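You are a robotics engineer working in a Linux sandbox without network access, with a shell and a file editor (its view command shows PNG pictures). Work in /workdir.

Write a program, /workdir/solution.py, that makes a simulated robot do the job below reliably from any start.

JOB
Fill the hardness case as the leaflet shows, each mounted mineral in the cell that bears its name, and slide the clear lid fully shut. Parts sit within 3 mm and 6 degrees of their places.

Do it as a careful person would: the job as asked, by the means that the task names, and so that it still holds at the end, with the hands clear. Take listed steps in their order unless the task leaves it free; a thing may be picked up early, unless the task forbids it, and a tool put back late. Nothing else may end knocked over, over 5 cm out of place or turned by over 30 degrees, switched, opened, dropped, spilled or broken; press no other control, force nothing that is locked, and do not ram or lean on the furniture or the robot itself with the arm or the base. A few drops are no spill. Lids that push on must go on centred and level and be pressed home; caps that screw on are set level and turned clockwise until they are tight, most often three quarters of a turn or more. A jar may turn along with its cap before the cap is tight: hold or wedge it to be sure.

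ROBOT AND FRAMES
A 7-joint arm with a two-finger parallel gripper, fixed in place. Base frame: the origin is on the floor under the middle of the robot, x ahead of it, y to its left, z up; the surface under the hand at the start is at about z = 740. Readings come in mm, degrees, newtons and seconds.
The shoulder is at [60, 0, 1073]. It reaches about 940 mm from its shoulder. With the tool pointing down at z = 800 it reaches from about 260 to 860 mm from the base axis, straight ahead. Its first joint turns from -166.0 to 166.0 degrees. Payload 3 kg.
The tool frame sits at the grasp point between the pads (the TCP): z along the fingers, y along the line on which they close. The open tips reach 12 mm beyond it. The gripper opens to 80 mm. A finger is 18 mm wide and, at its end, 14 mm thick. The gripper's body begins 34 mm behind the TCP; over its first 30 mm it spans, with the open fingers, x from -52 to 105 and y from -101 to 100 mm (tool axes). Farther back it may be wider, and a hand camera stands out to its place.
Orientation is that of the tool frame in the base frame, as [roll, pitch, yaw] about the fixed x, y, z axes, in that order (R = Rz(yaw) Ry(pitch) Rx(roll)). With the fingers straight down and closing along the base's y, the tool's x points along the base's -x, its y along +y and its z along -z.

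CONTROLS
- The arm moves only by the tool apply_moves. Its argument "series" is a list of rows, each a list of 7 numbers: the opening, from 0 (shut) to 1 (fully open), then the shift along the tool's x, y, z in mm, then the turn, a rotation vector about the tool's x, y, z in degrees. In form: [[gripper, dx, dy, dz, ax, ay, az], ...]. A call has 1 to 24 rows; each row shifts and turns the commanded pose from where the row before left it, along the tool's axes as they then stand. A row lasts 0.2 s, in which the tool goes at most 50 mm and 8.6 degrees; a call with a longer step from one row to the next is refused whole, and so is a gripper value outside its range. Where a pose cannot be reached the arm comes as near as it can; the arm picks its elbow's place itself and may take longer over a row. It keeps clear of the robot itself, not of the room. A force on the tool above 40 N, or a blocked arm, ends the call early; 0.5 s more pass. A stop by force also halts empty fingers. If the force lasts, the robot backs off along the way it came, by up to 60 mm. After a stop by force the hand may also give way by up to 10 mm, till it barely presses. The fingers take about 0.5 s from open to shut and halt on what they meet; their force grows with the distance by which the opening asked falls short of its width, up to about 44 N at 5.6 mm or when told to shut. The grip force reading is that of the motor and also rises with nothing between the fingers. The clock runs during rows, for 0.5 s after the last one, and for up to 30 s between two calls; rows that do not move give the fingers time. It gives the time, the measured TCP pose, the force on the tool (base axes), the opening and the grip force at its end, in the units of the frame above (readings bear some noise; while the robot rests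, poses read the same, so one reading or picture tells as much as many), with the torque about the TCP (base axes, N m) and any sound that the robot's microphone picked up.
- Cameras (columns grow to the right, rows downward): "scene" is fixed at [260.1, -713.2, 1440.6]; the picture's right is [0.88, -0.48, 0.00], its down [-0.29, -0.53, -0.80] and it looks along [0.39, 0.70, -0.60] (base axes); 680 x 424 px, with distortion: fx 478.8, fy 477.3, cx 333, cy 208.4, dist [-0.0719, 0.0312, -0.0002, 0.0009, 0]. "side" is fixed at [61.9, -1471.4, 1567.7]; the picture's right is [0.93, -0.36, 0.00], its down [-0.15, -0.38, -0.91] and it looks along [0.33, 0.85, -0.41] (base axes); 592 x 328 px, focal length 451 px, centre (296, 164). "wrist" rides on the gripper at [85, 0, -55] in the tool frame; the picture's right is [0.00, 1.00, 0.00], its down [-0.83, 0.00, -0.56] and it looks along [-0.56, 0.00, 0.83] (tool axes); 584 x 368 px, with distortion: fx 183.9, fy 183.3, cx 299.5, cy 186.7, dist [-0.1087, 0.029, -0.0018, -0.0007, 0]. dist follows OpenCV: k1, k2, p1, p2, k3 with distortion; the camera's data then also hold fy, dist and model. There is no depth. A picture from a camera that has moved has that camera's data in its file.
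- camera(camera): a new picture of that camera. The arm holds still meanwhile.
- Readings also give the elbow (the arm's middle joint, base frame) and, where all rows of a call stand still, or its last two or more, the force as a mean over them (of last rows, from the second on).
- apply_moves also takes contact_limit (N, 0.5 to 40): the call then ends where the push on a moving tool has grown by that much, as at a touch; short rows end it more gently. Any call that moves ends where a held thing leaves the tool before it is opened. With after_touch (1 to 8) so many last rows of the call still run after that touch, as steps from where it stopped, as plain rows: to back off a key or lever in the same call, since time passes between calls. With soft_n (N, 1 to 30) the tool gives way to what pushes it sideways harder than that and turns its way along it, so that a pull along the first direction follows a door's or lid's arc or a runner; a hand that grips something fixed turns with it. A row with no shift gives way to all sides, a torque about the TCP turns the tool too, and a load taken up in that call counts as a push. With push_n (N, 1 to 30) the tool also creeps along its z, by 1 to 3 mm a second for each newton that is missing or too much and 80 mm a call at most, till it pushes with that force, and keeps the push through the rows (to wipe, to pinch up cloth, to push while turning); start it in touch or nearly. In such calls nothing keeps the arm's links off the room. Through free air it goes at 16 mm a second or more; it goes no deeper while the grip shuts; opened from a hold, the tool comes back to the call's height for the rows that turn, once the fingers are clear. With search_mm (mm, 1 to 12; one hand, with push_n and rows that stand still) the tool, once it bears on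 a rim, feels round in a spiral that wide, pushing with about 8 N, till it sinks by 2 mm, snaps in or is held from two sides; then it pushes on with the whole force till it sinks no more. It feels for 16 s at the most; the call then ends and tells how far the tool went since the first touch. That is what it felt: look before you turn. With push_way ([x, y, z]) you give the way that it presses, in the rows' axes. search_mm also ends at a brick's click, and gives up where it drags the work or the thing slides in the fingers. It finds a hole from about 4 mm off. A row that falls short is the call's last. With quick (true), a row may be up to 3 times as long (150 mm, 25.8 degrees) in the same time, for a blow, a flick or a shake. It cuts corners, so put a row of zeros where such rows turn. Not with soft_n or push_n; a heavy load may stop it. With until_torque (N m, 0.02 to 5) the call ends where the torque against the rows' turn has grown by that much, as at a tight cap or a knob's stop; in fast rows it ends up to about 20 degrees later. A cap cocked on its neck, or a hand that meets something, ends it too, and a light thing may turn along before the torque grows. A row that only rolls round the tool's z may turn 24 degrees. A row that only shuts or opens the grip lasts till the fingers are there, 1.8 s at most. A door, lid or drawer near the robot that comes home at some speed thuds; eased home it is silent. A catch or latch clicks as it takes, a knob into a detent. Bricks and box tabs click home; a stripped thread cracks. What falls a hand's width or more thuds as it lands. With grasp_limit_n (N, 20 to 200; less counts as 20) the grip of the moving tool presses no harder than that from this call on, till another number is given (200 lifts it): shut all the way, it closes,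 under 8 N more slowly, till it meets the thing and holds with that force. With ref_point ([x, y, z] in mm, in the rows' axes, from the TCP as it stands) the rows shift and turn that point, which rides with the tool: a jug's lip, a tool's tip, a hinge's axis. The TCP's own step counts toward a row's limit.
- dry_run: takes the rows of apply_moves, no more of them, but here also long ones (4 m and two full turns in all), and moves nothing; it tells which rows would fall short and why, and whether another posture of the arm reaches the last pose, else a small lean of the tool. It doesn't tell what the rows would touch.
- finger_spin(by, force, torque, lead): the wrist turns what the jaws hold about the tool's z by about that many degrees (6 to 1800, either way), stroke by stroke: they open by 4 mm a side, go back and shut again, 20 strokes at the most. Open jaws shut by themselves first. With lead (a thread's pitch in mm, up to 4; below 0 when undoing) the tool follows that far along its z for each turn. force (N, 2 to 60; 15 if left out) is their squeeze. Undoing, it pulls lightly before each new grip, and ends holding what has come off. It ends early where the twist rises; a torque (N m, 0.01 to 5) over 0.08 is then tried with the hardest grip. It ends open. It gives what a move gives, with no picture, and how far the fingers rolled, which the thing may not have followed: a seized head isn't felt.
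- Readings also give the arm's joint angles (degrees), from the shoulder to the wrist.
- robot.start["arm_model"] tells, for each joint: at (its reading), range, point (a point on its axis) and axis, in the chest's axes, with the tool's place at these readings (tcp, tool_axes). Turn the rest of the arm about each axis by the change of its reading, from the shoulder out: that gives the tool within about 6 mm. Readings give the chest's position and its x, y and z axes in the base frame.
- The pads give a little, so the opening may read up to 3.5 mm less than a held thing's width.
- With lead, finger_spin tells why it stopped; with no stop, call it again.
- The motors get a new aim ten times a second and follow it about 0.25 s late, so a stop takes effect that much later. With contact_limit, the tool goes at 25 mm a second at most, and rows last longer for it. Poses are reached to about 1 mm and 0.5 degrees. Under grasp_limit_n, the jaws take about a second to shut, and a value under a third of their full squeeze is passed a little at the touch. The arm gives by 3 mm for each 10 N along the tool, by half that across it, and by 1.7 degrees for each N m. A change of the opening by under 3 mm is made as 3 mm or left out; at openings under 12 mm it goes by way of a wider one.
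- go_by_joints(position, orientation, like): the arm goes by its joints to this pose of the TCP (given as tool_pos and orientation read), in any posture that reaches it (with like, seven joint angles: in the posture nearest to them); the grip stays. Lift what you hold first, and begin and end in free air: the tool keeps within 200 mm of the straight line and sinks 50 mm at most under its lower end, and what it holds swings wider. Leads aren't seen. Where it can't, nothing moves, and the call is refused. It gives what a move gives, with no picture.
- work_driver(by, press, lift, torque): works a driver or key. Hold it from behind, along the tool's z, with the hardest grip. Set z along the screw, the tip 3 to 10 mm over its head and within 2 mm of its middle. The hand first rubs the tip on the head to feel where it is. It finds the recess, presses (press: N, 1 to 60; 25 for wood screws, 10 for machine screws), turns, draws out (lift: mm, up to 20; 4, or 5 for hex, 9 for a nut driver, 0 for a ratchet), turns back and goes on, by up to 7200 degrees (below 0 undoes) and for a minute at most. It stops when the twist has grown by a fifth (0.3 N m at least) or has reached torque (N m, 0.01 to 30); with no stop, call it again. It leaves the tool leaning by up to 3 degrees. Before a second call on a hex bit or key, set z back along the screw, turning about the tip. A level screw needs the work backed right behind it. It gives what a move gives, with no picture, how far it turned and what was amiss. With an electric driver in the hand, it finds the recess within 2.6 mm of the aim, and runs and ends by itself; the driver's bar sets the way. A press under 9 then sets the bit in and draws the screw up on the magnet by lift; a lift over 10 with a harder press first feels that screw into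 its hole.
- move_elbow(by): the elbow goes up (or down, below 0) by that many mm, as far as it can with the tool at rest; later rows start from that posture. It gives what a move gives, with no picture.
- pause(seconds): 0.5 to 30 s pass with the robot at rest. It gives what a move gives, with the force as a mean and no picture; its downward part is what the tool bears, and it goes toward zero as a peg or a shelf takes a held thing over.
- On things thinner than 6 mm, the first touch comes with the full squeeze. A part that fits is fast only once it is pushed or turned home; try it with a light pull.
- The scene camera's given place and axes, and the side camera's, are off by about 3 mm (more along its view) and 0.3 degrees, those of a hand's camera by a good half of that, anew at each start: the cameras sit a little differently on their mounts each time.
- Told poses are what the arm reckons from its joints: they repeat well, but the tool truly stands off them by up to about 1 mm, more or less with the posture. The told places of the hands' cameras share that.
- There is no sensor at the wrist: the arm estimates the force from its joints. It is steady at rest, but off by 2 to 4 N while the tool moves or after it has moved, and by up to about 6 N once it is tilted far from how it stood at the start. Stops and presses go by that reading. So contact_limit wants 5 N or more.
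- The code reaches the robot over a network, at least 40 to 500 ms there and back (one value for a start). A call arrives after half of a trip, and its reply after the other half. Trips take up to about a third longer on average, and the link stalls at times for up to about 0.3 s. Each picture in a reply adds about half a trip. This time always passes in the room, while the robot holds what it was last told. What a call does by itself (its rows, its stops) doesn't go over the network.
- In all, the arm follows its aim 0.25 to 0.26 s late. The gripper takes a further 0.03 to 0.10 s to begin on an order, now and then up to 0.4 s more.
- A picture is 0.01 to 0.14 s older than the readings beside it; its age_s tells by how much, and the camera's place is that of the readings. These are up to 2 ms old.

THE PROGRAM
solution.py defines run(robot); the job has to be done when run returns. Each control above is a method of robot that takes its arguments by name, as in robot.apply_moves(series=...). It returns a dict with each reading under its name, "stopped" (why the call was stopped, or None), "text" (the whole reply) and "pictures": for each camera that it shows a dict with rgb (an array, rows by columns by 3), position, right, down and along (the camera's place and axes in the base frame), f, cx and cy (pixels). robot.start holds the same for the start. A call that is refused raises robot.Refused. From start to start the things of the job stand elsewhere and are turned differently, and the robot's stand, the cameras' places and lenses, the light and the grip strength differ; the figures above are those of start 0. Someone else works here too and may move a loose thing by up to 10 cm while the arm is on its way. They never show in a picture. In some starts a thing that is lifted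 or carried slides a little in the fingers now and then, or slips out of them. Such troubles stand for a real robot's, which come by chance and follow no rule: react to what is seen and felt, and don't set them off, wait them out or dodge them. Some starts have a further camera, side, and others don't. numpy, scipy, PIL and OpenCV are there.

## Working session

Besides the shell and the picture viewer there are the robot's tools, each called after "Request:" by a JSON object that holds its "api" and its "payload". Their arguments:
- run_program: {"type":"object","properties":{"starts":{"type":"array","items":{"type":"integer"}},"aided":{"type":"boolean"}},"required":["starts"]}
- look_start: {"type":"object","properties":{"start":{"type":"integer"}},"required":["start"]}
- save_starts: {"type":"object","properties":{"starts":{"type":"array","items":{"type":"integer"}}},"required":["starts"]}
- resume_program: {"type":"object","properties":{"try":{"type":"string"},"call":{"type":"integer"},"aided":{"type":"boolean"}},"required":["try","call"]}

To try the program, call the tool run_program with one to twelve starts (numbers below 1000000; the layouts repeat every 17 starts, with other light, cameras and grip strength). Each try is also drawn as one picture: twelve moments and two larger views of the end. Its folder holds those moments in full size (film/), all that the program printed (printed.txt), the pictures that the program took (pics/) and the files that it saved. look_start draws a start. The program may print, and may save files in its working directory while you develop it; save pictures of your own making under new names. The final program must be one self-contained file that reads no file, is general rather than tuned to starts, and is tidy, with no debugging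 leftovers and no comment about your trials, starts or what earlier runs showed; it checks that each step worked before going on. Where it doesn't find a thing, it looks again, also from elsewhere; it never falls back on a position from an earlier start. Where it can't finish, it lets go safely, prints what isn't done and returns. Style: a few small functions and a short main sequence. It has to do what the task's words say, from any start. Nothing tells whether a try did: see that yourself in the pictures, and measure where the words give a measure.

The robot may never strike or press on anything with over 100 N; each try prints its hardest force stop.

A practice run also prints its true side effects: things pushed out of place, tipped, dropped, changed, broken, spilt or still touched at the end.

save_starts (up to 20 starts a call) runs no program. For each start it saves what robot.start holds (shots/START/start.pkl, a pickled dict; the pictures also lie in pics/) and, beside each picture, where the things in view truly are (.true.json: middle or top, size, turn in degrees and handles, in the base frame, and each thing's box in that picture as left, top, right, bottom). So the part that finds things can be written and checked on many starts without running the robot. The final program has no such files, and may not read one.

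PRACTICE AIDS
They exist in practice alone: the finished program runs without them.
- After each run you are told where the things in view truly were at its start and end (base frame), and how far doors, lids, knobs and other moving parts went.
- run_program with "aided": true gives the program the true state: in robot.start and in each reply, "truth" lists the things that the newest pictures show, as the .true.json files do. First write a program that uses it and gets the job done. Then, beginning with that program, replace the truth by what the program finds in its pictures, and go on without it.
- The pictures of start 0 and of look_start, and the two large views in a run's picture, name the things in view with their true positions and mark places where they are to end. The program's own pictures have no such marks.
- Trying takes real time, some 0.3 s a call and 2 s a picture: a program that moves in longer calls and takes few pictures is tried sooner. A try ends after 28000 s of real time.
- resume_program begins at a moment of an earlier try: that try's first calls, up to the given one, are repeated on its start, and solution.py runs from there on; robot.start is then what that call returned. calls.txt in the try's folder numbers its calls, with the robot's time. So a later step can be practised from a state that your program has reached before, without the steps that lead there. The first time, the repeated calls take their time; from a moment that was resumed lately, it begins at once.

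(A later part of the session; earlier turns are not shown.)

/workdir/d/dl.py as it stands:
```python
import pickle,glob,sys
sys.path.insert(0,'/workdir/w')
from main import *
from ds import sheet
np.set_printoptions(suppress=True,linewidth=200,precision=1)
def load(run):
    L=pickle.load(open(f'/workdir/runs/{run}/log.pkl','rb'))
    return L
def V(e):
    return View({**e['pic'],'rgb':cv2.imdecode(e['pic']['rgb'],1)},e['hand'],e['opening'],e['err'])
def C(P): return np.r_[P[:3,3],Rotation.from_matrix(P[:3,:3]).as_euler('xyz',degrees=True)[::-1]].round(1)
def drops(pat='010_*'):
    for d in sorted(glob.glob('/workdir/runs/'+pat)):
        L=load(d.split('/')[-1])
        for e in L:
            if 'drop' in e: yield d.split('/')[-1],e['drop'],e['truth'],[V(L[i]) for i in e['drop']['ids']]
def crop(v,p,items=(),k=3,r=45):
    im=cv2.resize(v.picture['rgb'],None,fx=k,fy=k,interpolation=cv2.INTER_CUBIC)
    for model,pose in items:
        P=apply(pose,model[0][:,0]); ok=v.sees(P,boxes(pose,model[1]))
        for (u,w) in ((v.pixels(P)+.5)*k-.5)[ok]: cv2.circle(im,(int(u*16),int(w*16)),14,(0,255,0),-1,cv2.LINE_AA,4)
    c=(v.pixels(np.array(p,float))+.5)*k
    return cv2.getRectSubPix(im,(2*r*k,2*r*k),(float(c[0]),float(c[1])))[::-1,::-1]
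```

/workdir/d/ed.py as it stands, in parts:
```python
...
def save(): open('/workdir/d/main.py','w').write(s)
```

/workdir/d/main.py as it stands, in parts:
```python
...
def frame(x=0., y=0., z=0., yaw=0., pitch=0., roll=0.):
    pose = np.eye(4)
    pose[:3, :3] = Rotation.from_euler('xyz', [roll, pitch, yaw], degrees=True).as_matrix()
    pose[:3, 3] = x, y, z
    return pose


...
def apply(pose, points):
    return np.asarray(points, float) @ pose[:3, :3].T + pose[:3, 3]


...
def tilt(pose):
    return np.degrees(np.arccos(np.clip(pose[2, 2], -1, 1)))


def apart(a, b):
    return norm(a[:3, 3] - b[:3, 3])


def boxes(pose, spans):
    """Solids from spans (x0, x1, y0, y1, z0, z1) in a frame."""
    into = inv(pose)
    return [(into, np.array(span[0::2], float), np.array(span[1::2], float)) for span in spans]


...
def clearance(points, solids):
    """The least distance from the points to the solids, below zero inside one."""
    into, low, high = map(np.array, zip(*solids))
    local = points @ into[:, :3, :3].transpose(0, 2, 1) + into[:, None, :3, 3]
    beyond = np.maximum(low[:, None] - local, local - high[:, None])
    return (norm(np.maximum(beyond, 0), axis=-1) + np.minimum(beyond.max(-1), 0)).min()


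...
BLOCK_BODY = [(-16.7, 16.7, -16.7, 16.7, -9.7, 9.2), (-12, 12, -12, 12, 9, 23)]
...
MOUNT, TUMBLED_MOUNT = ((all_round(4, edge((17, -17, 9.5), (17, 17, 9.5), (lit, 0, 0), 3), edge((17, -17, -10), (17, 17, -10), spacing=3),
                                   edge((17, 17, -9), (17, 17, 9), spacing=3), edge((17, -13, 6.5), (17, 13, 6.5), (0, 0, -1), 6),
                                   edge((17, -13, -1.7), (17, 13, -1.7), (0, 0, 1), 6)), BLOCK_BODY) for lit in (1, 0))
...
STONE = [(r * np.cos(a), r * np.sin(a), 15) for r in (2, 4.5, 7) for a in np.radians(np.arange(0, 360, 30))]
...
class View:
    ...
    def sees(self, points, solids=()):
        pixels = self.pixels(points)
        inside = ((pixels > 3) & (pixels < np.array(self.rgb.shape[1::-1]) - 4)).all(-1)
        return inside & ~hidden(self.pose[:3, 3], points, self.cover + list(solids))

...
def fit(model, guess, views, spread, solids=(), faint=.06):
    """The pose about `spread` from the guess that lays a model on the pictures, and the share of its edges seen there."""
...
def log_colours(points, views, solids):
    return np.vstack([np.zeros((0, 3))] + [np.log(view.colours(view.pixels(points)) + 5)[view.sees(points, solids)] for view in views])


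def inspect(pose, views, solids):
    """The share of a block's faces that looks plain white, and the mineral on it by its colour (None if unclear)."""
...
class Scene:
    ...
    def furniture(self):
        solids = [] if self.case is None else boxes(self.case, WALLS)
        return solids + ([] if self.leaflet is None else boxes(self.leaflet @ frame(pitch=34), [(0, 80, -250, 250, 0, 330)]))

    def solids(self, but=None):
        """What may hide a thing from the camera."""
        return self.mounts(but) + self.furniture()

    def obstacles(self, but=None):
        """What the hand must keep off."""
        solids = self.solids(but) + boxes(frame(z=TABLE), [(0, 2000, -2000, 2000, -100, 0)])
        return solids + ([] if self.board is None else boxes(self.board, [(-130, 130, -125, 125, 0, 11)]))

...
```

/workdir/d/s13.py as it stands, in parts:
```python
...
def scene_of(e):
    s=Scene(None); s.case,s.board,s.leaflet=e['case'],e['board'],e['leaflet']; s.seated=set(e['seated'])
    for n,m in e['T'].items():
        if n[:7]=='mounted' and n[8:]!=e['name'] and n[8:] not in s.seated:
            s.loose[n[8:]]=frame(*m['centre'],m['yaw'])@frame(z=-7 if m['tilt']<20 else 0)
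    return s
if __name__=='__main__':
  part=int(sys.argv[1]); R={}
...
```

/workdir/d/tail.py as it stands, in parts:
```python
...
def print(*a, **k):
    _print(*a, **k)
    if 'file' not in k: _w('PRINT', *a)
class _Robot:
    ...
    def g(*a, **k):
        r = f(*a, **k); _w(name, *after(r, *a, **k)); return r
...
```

```bash
cd /workdir/d; cat o0 o1; cat > s14.py <<'E'
from s13 import *
R={**pickle.load(open('c0.pkl','rb')),**pickle.load(open('c1.pkl','rb'))}
PTS=np.array(list(itertools.product(np.linspace(-17,17,5),np.linspace(-17,17,5),(-9.75,0,9.75)))+[(r*np.cos(a),r*np.sin(a),z) for r,z in((12,15),(9,21),(3,24)) for a in np.radians(range(0,360,45))])
def ground(s):
    l=s.leaflet; s.leaflet=None; g=s.obstacles(); s.leaflet=l; return g
def miss(P,t): return norm(apply(P,(0,0,7))-t['centre'])+abs(tilt(P)-t['tilt'])/4
if __name__=='__main__':
  for k,e in enumerate(E):
    up,found=R[k]; t=e['T']['mounted '+e['name']]; s=scene_of(e); g=ground(s)
    bad=[(n,round(norm(P[:2,3]-e['T']['mounted '+n]['centre'][:2])),e['T']['mounted '+n]['tilt'],round(clearance(apply(P,PTS),g))) for n,P in up.items() if 'mounted '+n in e['T'] and (norm(P[:2,3]-e['T']['mounted '+n]['centre'][:2])>3 or e['T']['mounted '+n]['tilt']>12)]
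    if not found and not bad: continue
    vis=e['dist']<(35 if e['height']==165 else 150)
    rows=[(sup*pl,sup,pl,nm==e['name'],clearance(apply(P,PTS),g),clearance(apply(P,PTS),s.furniture()[5:]),miss(P,t),norm(P[:2,3]-t['centre'][:2])) for P,sup,pl,nm,sc in found if clearance(P[None,:3,3],s.solids())>2.5]
    rows.sort(reverse=True)
    f=lambda r:'q%.2f s%.2f %s rest%3.0f lf%3.0f m%.0f'%(r[0],r[1],'N' if r[3] else '-',r[4],min(r[5],99),r[6]) if r else '-'
    tr=next((r for r in rows if r[7]<20),None); fa=next((r for r in rows if r[7]>20),None); fb=next((r for r in rows if r[7]>20 and -9<r[4]<4 and r[5]>-3),None)
    if not vis and (not fb or fb[0]<.3) and not bad: continue
    print(k,e['run'][4:].replace('start',''),e['name'][:5],e['height'],'t%d'%t['tilt'],apply(inv(e['case']),t['centre']).round().astype(int),'|',f(tr) if vis else 'n/a','| F %.2f'%(fa[0] if fa else 0),f(fb),bad or '')
E
python s14.py
```

```text
real	11m0.540s
user	10m26.193s
sys	0m7.362s

real	11m3.922s
user	10m30.920s
sys	0m7.748s
6 21 quart 190 t31 [-25 132  23] | q0.55 s0.66 N rest  2 lf 99 m3 | F 0.25 q0.25 s0.39 - rest -7 lf 99 m184 
7 21 quart 165 t31 [-25 132  23] | q0.52 s0.66 N rest  0 lf 99 m1 | F 0.00 - 
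14 26 apati 190 t0 [ 20 360  27] | n/a | F 0.33 q0.33 s0.54 - rest -7 lf 99 m314 
17 18 talc 190 t113 [65 53 28] | q0.47 s0.68 N rest -5 lf 99 m2 | F 0.28 q0.28 s0.56 - rest  1 lf 99 m137 
18 18 talc 165 t113 [65 53 28] | q0.49 s0.70 N rest -4 lf 99 m2 | F 0.00 - 
19 18 talc 190 t90 [-130  193   17] | q0.59 s0.70 N rest -1 lf 99 m1 | F 0.32 q0.32 s0.47 - rest -7 lf 99 m225 
20 18 talc 165 t90 [-130  193   17] | q0.63 s0.71 N rest -1 lf 99 m1 | F 0.00 - 
21 18 talc 190 t90 [-169  201   17] | q0.61 s0.66 N rest -1 lf 99 m2 | F 0.26 q0.26 s0.52 - rest -7 lf 99 m260 
22 18 talc 165 t90 [-169  201   17] | q0.57 s0.65 N rest -1 lf 99 m2 | F 0.00 - 
24 18 talc 190 t69 [58 45 32] | q0.57 s0.69 N rest -6 lf 99 m3 | F 0.43 q0.24 s0.44 - rest -7 lf 99 m116 
25 18 talc 165 t69 [58 45 32] | q0.55 s0.70 N rest -6 lf 99 m2 | F 0.00 - 
28 18 gypsu 190 t136 [ -6 130  26] | q0.64 s0.72 - rest -0 lf 99 m3 | F 0.28 q0.28 s0.47 - rest -5 lf 99 m106 
29 18 gypsu 165 t136 [ -6 130  26] | q0.61 s0.71 - rest -0 lf 99 m2 | F 0.00 - 
30 18 gypsu 190 t90 [-125  197   17] | q0.58 s0.69 N rest -1 lf 99 m2 | F 0.26 q0.26 s0.49 N rest -4 lf 99 m161 
31 18 gypsu 165 t90 [-125  197   17] | q0.58 s0.68 N rest -1 lf 99 m2 | F 0.00 - 
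33 18 fluor 190 t38 [ 70 127  23] | q0.31 s0.50 N rest-13 lf 99 m25 | F 0.28 q0.28 s0.53 - rest -5 lf 99 m135 
34 18 fluor 165 t38 [ 70 127  23] | q0.45 s0.68 N rest -1 lf 99 m1 | F 0.00 - 
38 18 fluor 190 t38 [ 70 127  23] | n/a | F 0.31 q0.31 s0.37 - rest -5 lf 99 m116 
49 18 apati 190 t70 [34 82 38] | q0.46 s0.74 N rest -2 lf 99 m2 | F 0.31 q0.31 s0.52 - rest -7 lf 99 m99 
50 18 apati 165 t70 [34 82 38] | q0.53 s0.74 N rest -2 lf 99 m1 | F 0.00 - 
53 18 apati 190 t70 [34 82 38] | n/a | F 0.37 q0.37 s0.40 - rest -6 lf 99 m157 
65 27 gypsu 190 t44 [ 60 126  26] | q0.44 s0.69 N rest -1 lf 99 m2 | F 0.34 q0.34 s0.54 N rest -3 lf 99 m132 
66 27 gypsu 165 t44 [ 60 126  26] | q0.55 s0.73 - rest -0 lf 99 m2 | F 0.00 - 
67 27 gypsu 190 t36 [ 61 124  24] | q0.46 s0.64 N rest -4 lf 99 m5 | F 0.37 q0.37 s0.50 N rest -8 lf 99 m185 
70 27 gypsu 165 t36 [ 61 124  24] | q0.36 s0.52 N rest -5 lf 99 m26 | F 0.00 - 
73 27 apati 190 t54 [30 52 45] | q0.60 s0.70 N rest -1 lf 99 m2 | F 0.76 q0.76 s0.76 - rest -2 lf 58 m193 
75 27 apati 165 t54 [30 52 45] | q0.58 s0.70 N rest -2 lf 99 m2 | F 0.12 q0.12 s0.46 - rest -7 lf 99 m36 
76 27 apati 190 t66 [32 50 47] | q0.68 s0.76 N rest -4 lf 99 m2 | F 0.49 q0.49 s0.49 - rest  2 lf 47 m183 
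77 27 apati 165 t66 [32 50 47] | q0.64 s0.76 N rest -4 lf 99 m2 | F 0.00 - 
78 27 apati 190 t79 [31 55 48] | q0.65 s0.73 N rest -3 lf 99 m2 | F 0.51 q0.33 s0.36 - rest  0 lf -1 m222 
79 27 apati 165 t79 [31 55 48] | q0.69 s0.70 N rest -3 lf 99 m2 | F 0.00 - 
80 27 apati 190 t66 [29 54 45] | q0.59 s0.73 N rest -2 lf 99 m1 | F 0.55 q0.55 s0.55 - rest -1 lf 10 m205 
81 27 apati 165 t66 [29 54 45] | q0.58 s0.73 N rest -2 lf 99 m2 | F 0.12 q0.12 s0.44 - rest -8 lf 99 m51 
82 27 apati 190 t68 [29 50 43] | q0.58 s0.76 N rest -3 lf 99 m2 | F 0.60 q0.56 s0.56 - rest -1 lf  7 m207 
84 27 apati 165 t68 [29 50 43] | q0.58 s0.73 N rest -3 lf 99 m2 | F 0.00 - 
86 28 talc 190 t119 [54 57 28] | q0.50 s0.70 N rest -5 lf 82 m1 | F 0.38 q0.27 s0.53 - rest  1 lf 99 m179 
87 28 talc 165 t119 [54 57 28] | q0.55 s0.69 N rest -5 lf 82 m1 | F 0.00 - 
88 28 talc 190 t90 [70 10 33] | q0.53 s0.72 N rest  1 lf 74 m2 | F 0.40 q0.31 s0.52 - rest  0 lf 99 m145 
89 28 talc 165 t90 [70 10 33] | q0.54 s0.71 N rest  1 lf 74 m2 | F 0.00 - 
91 28 calci 190 t73 [79 81 45] | q0.44 s0.70 N rest -2 lf 70 m3 | F 0.29 q0.29 s0.45 - rest  1 lf 99 m153 
92 28 calci 165 t73 [79 81 45] | n/a | F 0.41 q0.41 s0.57 - rest -3 lf 99 m255 
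93 28 calci 165 t73 [79 81 45] | q0.44 s0.70 N rest -2 lf 70 m3 | F 0.00 - 
99 28 calci 190 t73 [79 81 45] | n/a | F 0.30 q0.30 s0.37 - rest  0 lf 99 m165 
113 28 calci 165 t73 [79 81 45] | n/a | F 0.40 q0.34 s0.36 - rest -7 lf 62 m106 
120 29 talc 190 t66 [ 25 135  23] | q0.53 s0.68 N rest -0 lf 99 m2 | F 0.37 q0.37 s0.51 - rest -5 lf 99 m111 
121 29 talc 165 t66 [ 25 135  23] | q0.43 s0.57 - rest -6 lf 99 m34 | F 0.00 - 
125 29 talc 165 t66 [ 25 135  23] | n/a | F 0.34 q0.33 s0.37 - rest -7 lf 99 m95 
135 29 calci 190 t90 [-20 126  17] | q0.53 s0.73 N rest  0 lf 99 m3 | F 0.55 q0.55 s0.55 - rest -2 lf 33 m202 [('fluorite', 8, 0, -8)]
137 29 calci 165 t90 [-20 126  17] | q0.52 s0.74 N rest  0 lf 99 m2 | F 0.00 - 
139 29 corun 190 t81 [-58 -68  29] | q0.58 s0.72 N rest -5 lf 99 m1 | F 0.54 q0.36 s0.44 - rest -3 lf 99 m121 
140 29 corun 165 t81 [-58 -68  29] | q0.61 s0.71 N rest -5 lf 99 m1 | F 0.00 - 
143 30 calci 190 t90 [-50  34  33] | q0.66 s0.73 N rest  1 lf 99 m2 | F 0.44 q0.44 s0.70 - rest -5 lf 94 m169 
144 30 calci 165 t90 [-50  34  33] | q0.56 s0.69 N rest  1 lf 99 m2 | F 0.00 - 
146 30 ortho 190 t90 [-10 -75  33] | q0.51 s0.66 N rest  0 lf 99 m1 | F 0.26 q0.26 s0.47 - rest -2 lf 99 m98 
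147 30 ortho 165 t90 [-10 -75  33] | q0.54 s0.66 N rest  1 lf 99 m1 | F 0.00 - 
148 30 ortho 190 t90 [-169  295   17] | q0.59 s0.67 N rest -1 lf 99 m2 | F 0.39 q0.39 s0.48 - rest -7 lf 99 m217 
149 30 ortho 165 t90 [-169  295   17] | q0.62 s0.66 N rest -1 lf 99 m2 | F 0.00 - 
150 30 ortho 190 t90 [-171  294   17] | q0.61 s0.65 N rest -1 lf 99 m2 | F 0.34 q0.30 s0.41 - rest -8 lf 99 m200 
151 30 ortho 165 t90 [-171  294   17] | q0.59 s0.63 N rest -1 lf 99 m2 | F 0.00 - 
153 30 apati 190 t90 [ 91 243  26] | q0.64 s0.72 N rest -2 lf 99 m1 | F 0.38 q0.25 s0.50 - rest -7 lf 99 m241 
154 30 apati 165 t90 [ 91 243  26] | q0.65 s0.71 N rest -2 lf 99 m1 | F 0.00 - 
156 30 quart 190 t160 [-52 -54  26] | q0.72 s0.72 - rest -6 lf 99 m0 | F 0.28 q0.28 s0.37 - rest -7 lf 99 m56 
157 30 quart 165 t160 [-52 -54  26] | q0.72 s0.72 - rest -7 lf 99 m1 | F 0.00 - [('gypsum', 120, 0, 5)]
158 30 quart 190 t90 [-57 285  26] | q0.52 s0.64 N rest -4 lf 99 m5 | F 0.38 q0.31 s0.43 - rest -6 lf 99 m144 
159 30 quart 165 t90 [-57 285  26] | q0.59 s0.69 N rest -2 lf 99 m0 | F 0.00 - 
161 30 corun 190 t63 [-78  77  50] | q0.37 s0.65 N rest -3 lf 99 m2 | F 0.29 q0.29 s0.53 - rest -5 lf 99 m179 
162 30 corun 165 t63 [-78  77  50] | q0.36 s0.65 N rest -2 lf 99 m2 | F 0.00 - 
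165 30 corun 165 t63 [-78  77  50] | n/a | F 0.34 q0.34 s0.40 - rest -6 lf 99 m207 
188 31 gypsu 190 t162 [53 -1 25] | q0.65 s0.69 - rest -7 lf 90 m2 | F 0.33 q0.28 s0.46 - rest -6 lf 99 m150 [('gypsum', 3, 162, 4)]
189 31 gypsu 190 t168 [-171  180   15] | q0.70 s0.70 - rest -4 lf 99 m2 | F 0.34 q0.34 s0.55 N rest -6 lf 99 m201 [('gypsum', 1, 168, 9)]
190 31 gypsu 190 t136 [-185  180   16] | q0.68 s0.68 - rest -1 lf 99 m1 | F 0.27 q0.27 s0.49 - rest -7 lf 99 m197 
191 31 gypsu 165 t136 [-185  180   16] | q0.68 s0.69 - rest -2 lf 99 m2 | F 0.00 - 
193 31 fluor 190 t0 [ 4 77 33] | q0.40 s0.68 N rest -0 lf 99 m1 | F 0.37 q0.25 s0.33 - rest  3 lf 25 m187 
197 31 quart 190 t12 [-58  60  30] | q0.55 s0.68 N rest -5 lf 99 m1 | F 0.27 q0.27 s0.58 - rest -9 lf 99 m114 
198 31 corun 190 t90 [-79 -20  33] | q0.50 s0.68 N rest -1 lf 99 m1 | F 0.56 q0.56 s0.62 - rest -8 lf 99 m138 
201 31 corun 165 t90 [-79 -20  33] | q0.48 s0.69 N rest -1 lf 99 m1 | F 0.00 - 
202 31 corun 190 t90 [-65 212  26] | q0.63 s0.71 N rest -3 lf 99 m1 | F 0.35 q0.35 s0.50 - rest -7 lf 99 m123 
203 31 corun 165 t90 [-65 212  26] | q0.62 s0.69 N rest -3 lf 99 m1 | F 0.00 - 
207 10 calci 190 t90 [ 77 305  26] | q0.68 s0.77 N rest  0 lf 99 m1 | F 0.26 q0.21 s0.41 - rest -5 lf 99 m136 
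208 10 fluor 190 t90 [ -8 227  26] | q0.68 s0.76 N rest  4 lf 99 m1 | F 0.47 q0.47 s0.47 - rest -7 lf 99 m171 
209 10 ortho 190 t90 [ 22 339  26] | q0.57 s0.71 - rest  6 lf 99 m2 | F 0.56 q0.32 s0.40 - rest -5 lf 99 m151 
211 10 quart 190 t78 [-64 133  23] | q0.62 s0.74 N rest -0 lf 99 m1 | F 0.34 q0.24 s0.49 N rest -7 lf 99 m148 
212 10 corun 190 t90 [ 18 355  26] | q0.54 s0.71 N rest  8 lf 99 m1 | F 0.52 q0.52 s0.52 - rest -8 lf 99 m147 
217 3 fluor 190 t82 [ 25 127  24] | q0.35 s0.63 N rest -6 lf 99 m10 | F 0.30 q0.30 s0.52 - rest -7 lf 99 m180 
219 3 apati 190 t90 [-45 187  26] | q0.51 s0.72 N rest  8 lf 99 m2 | F 0.35 q0.25 s0.55 - rest -7 lf 99 m239 
221 3 corun 190 t90 [-160  544   17] | q0.51 s0.63 N rest -1 lf 99 m2 | F 0.37 q0.37 s0.39 N rest -6 lf 99 m36 
223 4 talc 190 t125 [ 7 55 28] | q0.49 s0.66 - rest -5 lf 99 m2 | F 0.50 q0.32 s0.41 - rest -7 lf -1 m190 
226 4 fluor 190 t90 [  6 137  24] | q0.30 s0.69 N rest -0 lf 99 m1 | F 0.35 q0.22 s0.44 - rest -7 lf 82 m164 
233 5 fluor 190 t142 [ 29 309  26] | q0.67 s0.73 - rest -1 lf 99 m1 | F 0.43 q0.27 s0.30 - rest  3 lf -2 m213 
235 5 corun 190 t96 [-50  54  30] | q0.59 s0.70 N rest -6 lf 99 m1 | F 0.24 q0.24 s0.53 - rest -7 lf 99 m134 
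236 5 topaz 190 t90 [ 75 128  17] | q0.40 s0.58 N rest -3 lf 95 m6 | F 0.43 q0.23 s0.42 - rest -4 lf 99 m205 
238 6 calci 190 t90 [-80 422  17] | q0.56 s0.73 N rest -1 lf 99 m2 | F 0.37 q0.31 s0.37 - rest  2 lf 99 m116 
239 6 gypsu 190 t13 [56 60 33] | q0.39 s0.70 N rest -2 lf 68 m1 | F 0.29 q0.26 s0.49 - rest -6 lf 99 m102 [('gypsum', 1, 13, -2)]
240 6 fluor 190 t90 [-111  262   26] | q0.56 s0.71 N rest  8 lf 99 m1 | F 0.30 q0.22 s0.30 - rest  0 lf 99 m119 
241 6 ortho 190 t90 [16 29 33] | q0.55 s0.64 N rest -0 lf 99 m1 | F 0.25 q0.25 s0.47 - rest -7 lf 99 m122 [('gypsum', 1, 13, -10)]
242 6 apati 190 t90 [-69 -76  33] | q0.50 s0.72 N rest  0 lf 99 m1 | F 0.20 q0.20 s0.51 - rest -7 lf 99 m129 [('gypsum', 1, 13, -9)]
243 6 corun 190 t0 [-58  -9  34] | - | F 0.00 - [('gypsum', 1, 13, -10)]
245 7 talc 190 t109 [ 70 299  25] | q0.56 s0.67 N rest  8 lf 99 m2 | F 0.34 q0.25 s0.46 - rest -5 lf 99 m97 
249 7 apati 190 t90 [ 32 201  26] | q0.55 s0.69 N rest  1 lf 99 m1 | F 0.26 q0.26 s0.51 - rest -7 lf 99 m173 
251 7 corun 190 t142 [125 323  25] | q0.71 s0.71 - rest  8 lf 99 m1 | F 0.57 q0.44 s0.57 - rest -8 lf 99 m91 
252 8 talc 190 t95 [-48 154  27] | q0.56 s0.69 - rest  8 lf 99 m2 | F 0.52 q0.28 s0.46 - rest -6 lf 99 m160 
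258 8 quart 190 t160 [-53 -54  26] | q0.58 s0.67 - rest -7 lf 99 m1 | F 0.47 q0.20 s0.49 - rest -5 lf 99 m116 
259 8 corun 190 t90 [-120  159   26] | q0.50 s0.68 N rest  8 lf 99 m1 | F 0.32 q0.32 s0.48 - rest -4 lf 99 m168 
260 8 topaz 190 t90 [78 43 33] | q0.54 s0.69 - rest  0 lf 83 m2 | F 0.37 q0.21 s0.49 - rest -7 lf 99 m116 
261 9 talc 190 t90 [ -8 179  26] | q0.60 s0.69 - rest  2 lf 99 m2 | F 0.36 q0.36 s0.49 - rest -4 lf 99 m145 
263 9 gypsu 190 t90 [-24  59  33] | q0.65 s0.75 N rest  0 lf 99 m1 | F 0.57 q0.57 s0.60 - rest -3 lf 99 m57 
264 9 apati 190 t90 [ 76 -67  33] | q0.59 s0.71 N rest -0 lf 99 m1 | F 0.38 q0.38 s0.53 - rest -7 lf 99 m142 
265 9 quart 190 t90 [-121  220   17] | q0.54 s0.68 N rest -1 lf 99 m1 | F 0.29 q0.29 s0.46 - rest -9 lf 99 m126 
266 9 corun 190 t110 [14 63 32] | q0.49 s0.69 N rest -2 lf 99 m1 | F 0.29 q0.29 s0.51 - rest -5 lf 99 m113 
```

```bash
cd /workdir/d; cat > s15.py <<'E'
from s14 import *
rows=[]
for k,e in enumerate(E):
    up,found=R[k]
    if not found: continue
    t=e['T']['mounted '+e['name']]; s=scene_of(e); g=ground(s); vs=[V(x) for x in e['views']]; sol=s.solids()
    for P,sup,pl,nm,sc in found:
        if sup*pl<.2 or clearance(P[None,:3,3],sol)<2.5: continue
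        n=sum(v.sees(apply(P,TUMBLED_MOUNT[0][:,0]),sol+boxes(P,BLOCK_BODY)).sum() for v in vs)
        rows.append((k,sup,pl,nm==e['name'],nm is not None and nm!=e['name'],clearance(apply(P,PTS),g),n,miss(P,t),norm(P[:2,3]-t['centre'][:2]),e['height'],tilt(P)))
np.save('rows.npy',np.array(rows,float))
E
OMP_NUM_THREADS=1 python s15.py; python - <<'E'
import numpy as np
np.set_printoptions(suppress=True,precision=2,linewidth=200)
r=np.load('/workdir/d/rows.npy')
def bests(m,key):
    return np.array([r[m&(r[:,0]==k)][key[m&(r[:,0]==k)].argmax()] for k in np.unique(r[m,0])])
key=r[:,1]*r[:,2]
T=bests(r[:,7]<4,key); F=bests(r[:,8]>25,key)
print('true n',np.percentile(T[:,6],[0,5,25,50,100]),'sup',np.percentile(T[:,1],[0,5,25,50,100]),'plain',np.percentile(T[:,2],[0,5,25,50,100]), 'other name',T[:,4].sum(),len(T))
print(F[np.argsort(-F[:,1]*F[:,2])][:25])
for nm,f in dict(q=lambda r:r[:,1]*r[:,2],q2=lambda r:r[:,1]*r[:,2]**.5*r[:,6]/(r[:,6]+40),q3=lambda r:r[:,1]*r[:,2]**.3*r[:,6]/(r[:,6]+40),q4=lambda r:r[:,1]*r[:,2]**.3*r[:,6]/(r[:,6]+40)+.05*r[:,3],q5=lambda r:r[:,1]*r[:,2]**.4*r[:,6]/(r[:,6]+80)+.05*r[:,3]).items():
    key=f(r); T=bests(r[:,7]<4,key); F=bests(r[:,8]>25,key); W=bests((r[:,8]<25)&(r[:,7]>8),key)
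    A=bests(r[:,7]>-1,key); has=np.isin(A[:,0],T[:,0])
    print(nm,'true',np.sort(f(T))[:8],'false',np.sort(f(F))[::-1][:8],'wrong',np.sort(f(W))[::-1][:5],'top1 wrong',A[has&(A[:,7]>5),0])
E
```

```text
true n [195.  245.6 291.  335.  400. ] sup [0.63 0.65 0.68 0.7  0.77] plain [0.43 0.61 0.75 0.82 1.  ] other name 2.0 93
[[ 73.     0.76   1.     0.     0.    -1.81  66.   192.82 173.71 190.   141.54]
 [ 82.     0.6    1.     0.     0.     7.31 106.   191.83 177.25 190.   139.04]
 [263.     0.6    0.95   0.     0.    -3.49  89.    56.8   57.9  190.   110.88]
 [251.     0.57   1.     0.     0.   -14.64 159.    66.32  58.69 190.   160.16]
 [198.     0.62   0.9    0.     0.    -8.13  64.   138.08 139.66 190.   103.92]
 [209.     0.56   1.     0.     0.   -15.02  89.   127.55 127.93 190.    97.89]
 [135.     0.55   1.     0.     0.    -1.82  85.   202.39 193.51 190.   137.05]
 [ 80.     0.55   1.     0.     0.    -0.95 101.   205.04 196.14 190.    49.46]
 [139.     0.54   1.     0.     1.    29.82 101.   190.63 176.85 190.   145.47]
 [212.     0.52   1.     0.     0.    -7.88 112.   146.64 140.74 190.    90.49]
 [252.     0.52   1.     0.     1.    12.63 104.   255.22 247.36 190.   141.15]
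 [ 78.     0.55   0.94   0.     0.    12.8  114.   196.82 186.02 190.    49.92]
 [223.     0.5    1.     0.     0.   -11.81 123.   173.69 174.27 190.   134.11]
 [ 76.     0.49   1.     0.     0.     2.13 125.   183.11 168.39 190.   137.78]
 [258.     0.51   0.94   0.     1.    22.5  140.   244.11 206.79 190.    33.2 ]
 [208.     0.47   1.     0.     0.    -6.9  143.   171.09 160.28 190.    69.59]
 [143.     0.7    0.62   0.     0.    -4.98 137.   169.19 166.24 190.   121.53]
 [ 24.     0.43   1.     0.     1.    24.54 123.   181.83 165.76 190.   146.18]
 [233.     0.45   0.96   0.     0.     5.23 202.   232.33 210.19 190.    70.38]
 [236.     0.47   0.91   0.     1.    17.67 135.   166.31 157.58 190.   137.86]
 [168.     0.47   0.87   0.     0.   -25.69 187.   228.7  195.72 165.   165.75]
 [ 92.     0.57   0.71   0.     1.    -2.66 346.   254.54 235.89 165.     1.22]
 [113.     0.43   0.93   0.     0.   -20.42 339.   123.05  85.13 165.   170.15]
 [ 88.     0.46   0.87   0.     1.    32.75 153.   124.2  123.57 190.    97.7 ]
 [148.     0.48   0.81   0.     0.    -6.8  264.   216.62 211.71 190.   124.05]]
q true [0.3  0.36 0.37 0.39 0.4  0.44 0.44 0.44] false [0.76 0.6  0.57 0.57 0.56 0.56 0.55 0.55] wrong [0.64 0.61 0.6  0.59 0.58] top1 wrong [ 73.  82. 135. 198. 223. 226.]
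q2 true [0.4  0.42 0.43 0.45 0.46 0.48 0.48 0.48] false [0.47 0.45 0.45 0.43 0.43 0.41 0.39 0.39] wrong [0.58 0.58 0.57 0.56 0.54] top1 wrong []
q3 true [0.48 0.48 0.48 0.5  0.51 0.52 0.53 0.53] false [0.47 0.47 0.46 0.45 0.45 0.42 0.42 0.41] wrong [0.6  0.59 0.58 0.58 0.56] top1 wrong []
q4 true [0.53 0.53 0.53 0.54 0.55 0.56 0.57 0.57] false [0.47 0.47 0.46 0.45 0.45 0.45 0.43 0.42] wrong [0.64 0.61 0.61 0.6  0.6 ] top1 wrong [ 29. 189.]
q5 true [0.44 0.45 0.45 0.47 0.48 0.49 0.49 0.49] false [0.4  0.38 0.38 0.37 0.37 0.36 0.36 0.35] wrong [0.58 0.55 0.54 0.54 0.54] top1 wrong [189.]
```

```bash
cd /workdir/d; cat > s16.py <<'E'
from s14 import *
out=[]
for k,e in enumerate(E):
    up,found=R[k]
    if 'gypsum' not in up or 'mounted gypsum' not in e['T']: continue
    P=up['gypsum']; t=e['T']['mounted gypsum']; s=scene_of(e); vs=[V(x) for x in e['views']]; sol=s.furniture()
    near=sorted(vs,key=lambda v:apart(v.pose,P))[:3]
    ok=norm(P[:2,3]-t['centre'][:2])<5 and t['tilt']<30
    sd=[log_colours(apply(P,STONE),[v],boxes(P,BLOCK_BODY)[:1]+sol)[:,1] for v in near]; sd=[x.std() for x in sd if len(x)>20]
    a,sa=fit(TUMBLED_MOUNT,P,near,(3,3,3,6,6,6),sol); b,sb=fit(TUMBLED_MOUNT,P@frame(roll=180),near,(3,3,3,6,6,6),sol)
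    out.append((ok,np.median(sd) if sd else -1,sa,inspect(a,near,sol)[0],sb,inspect(b,near,sol)[0],k))
o=np.array(out,float); np.set_printoptions(precision=3)
print(o[o[:,0]==0]); g=o[o[:,0]==1]; print(len(g)); print(g[np.argsort(g[:,1])][:6]); d=g[:,2]*g[:,3]**.3-g[:,4]*g[:,5]**.3; print(np.sort(d)[:8])
E
OMP_NUM_THREADS=1 python s16.py
```

```text
[[  0.      0.01    0.603   0.679   0.617   0.949 157.   ]
 [  0.      0.008   0.596   0.682   0.604   0.882 188.   ]
 [  0.      0.009   0.67    0.946   0.709   1.    189.   ]]
69
[[  1.      0.058   0.736   1.      0.675   0.952 138.   ]
 [  1.      0.059   0.726   1.      0.694   0.859 124.   ]
 [  1.      0.059   0.669   0.732   0.69    0.693   4.   ]
 [  1.      0.064   0.686   0.912   0.657   0.923  71.   ]
 [  1.      0.065   0.743   0.969   0.67    0.877 134.   ]
 [  1.      0.067   0.681   0.838   0.695   0.859 139.   ]]
[-0.082 -0.064 -0.045 -0.038 -0.034 -0.034 -0.029 -0.023]
```

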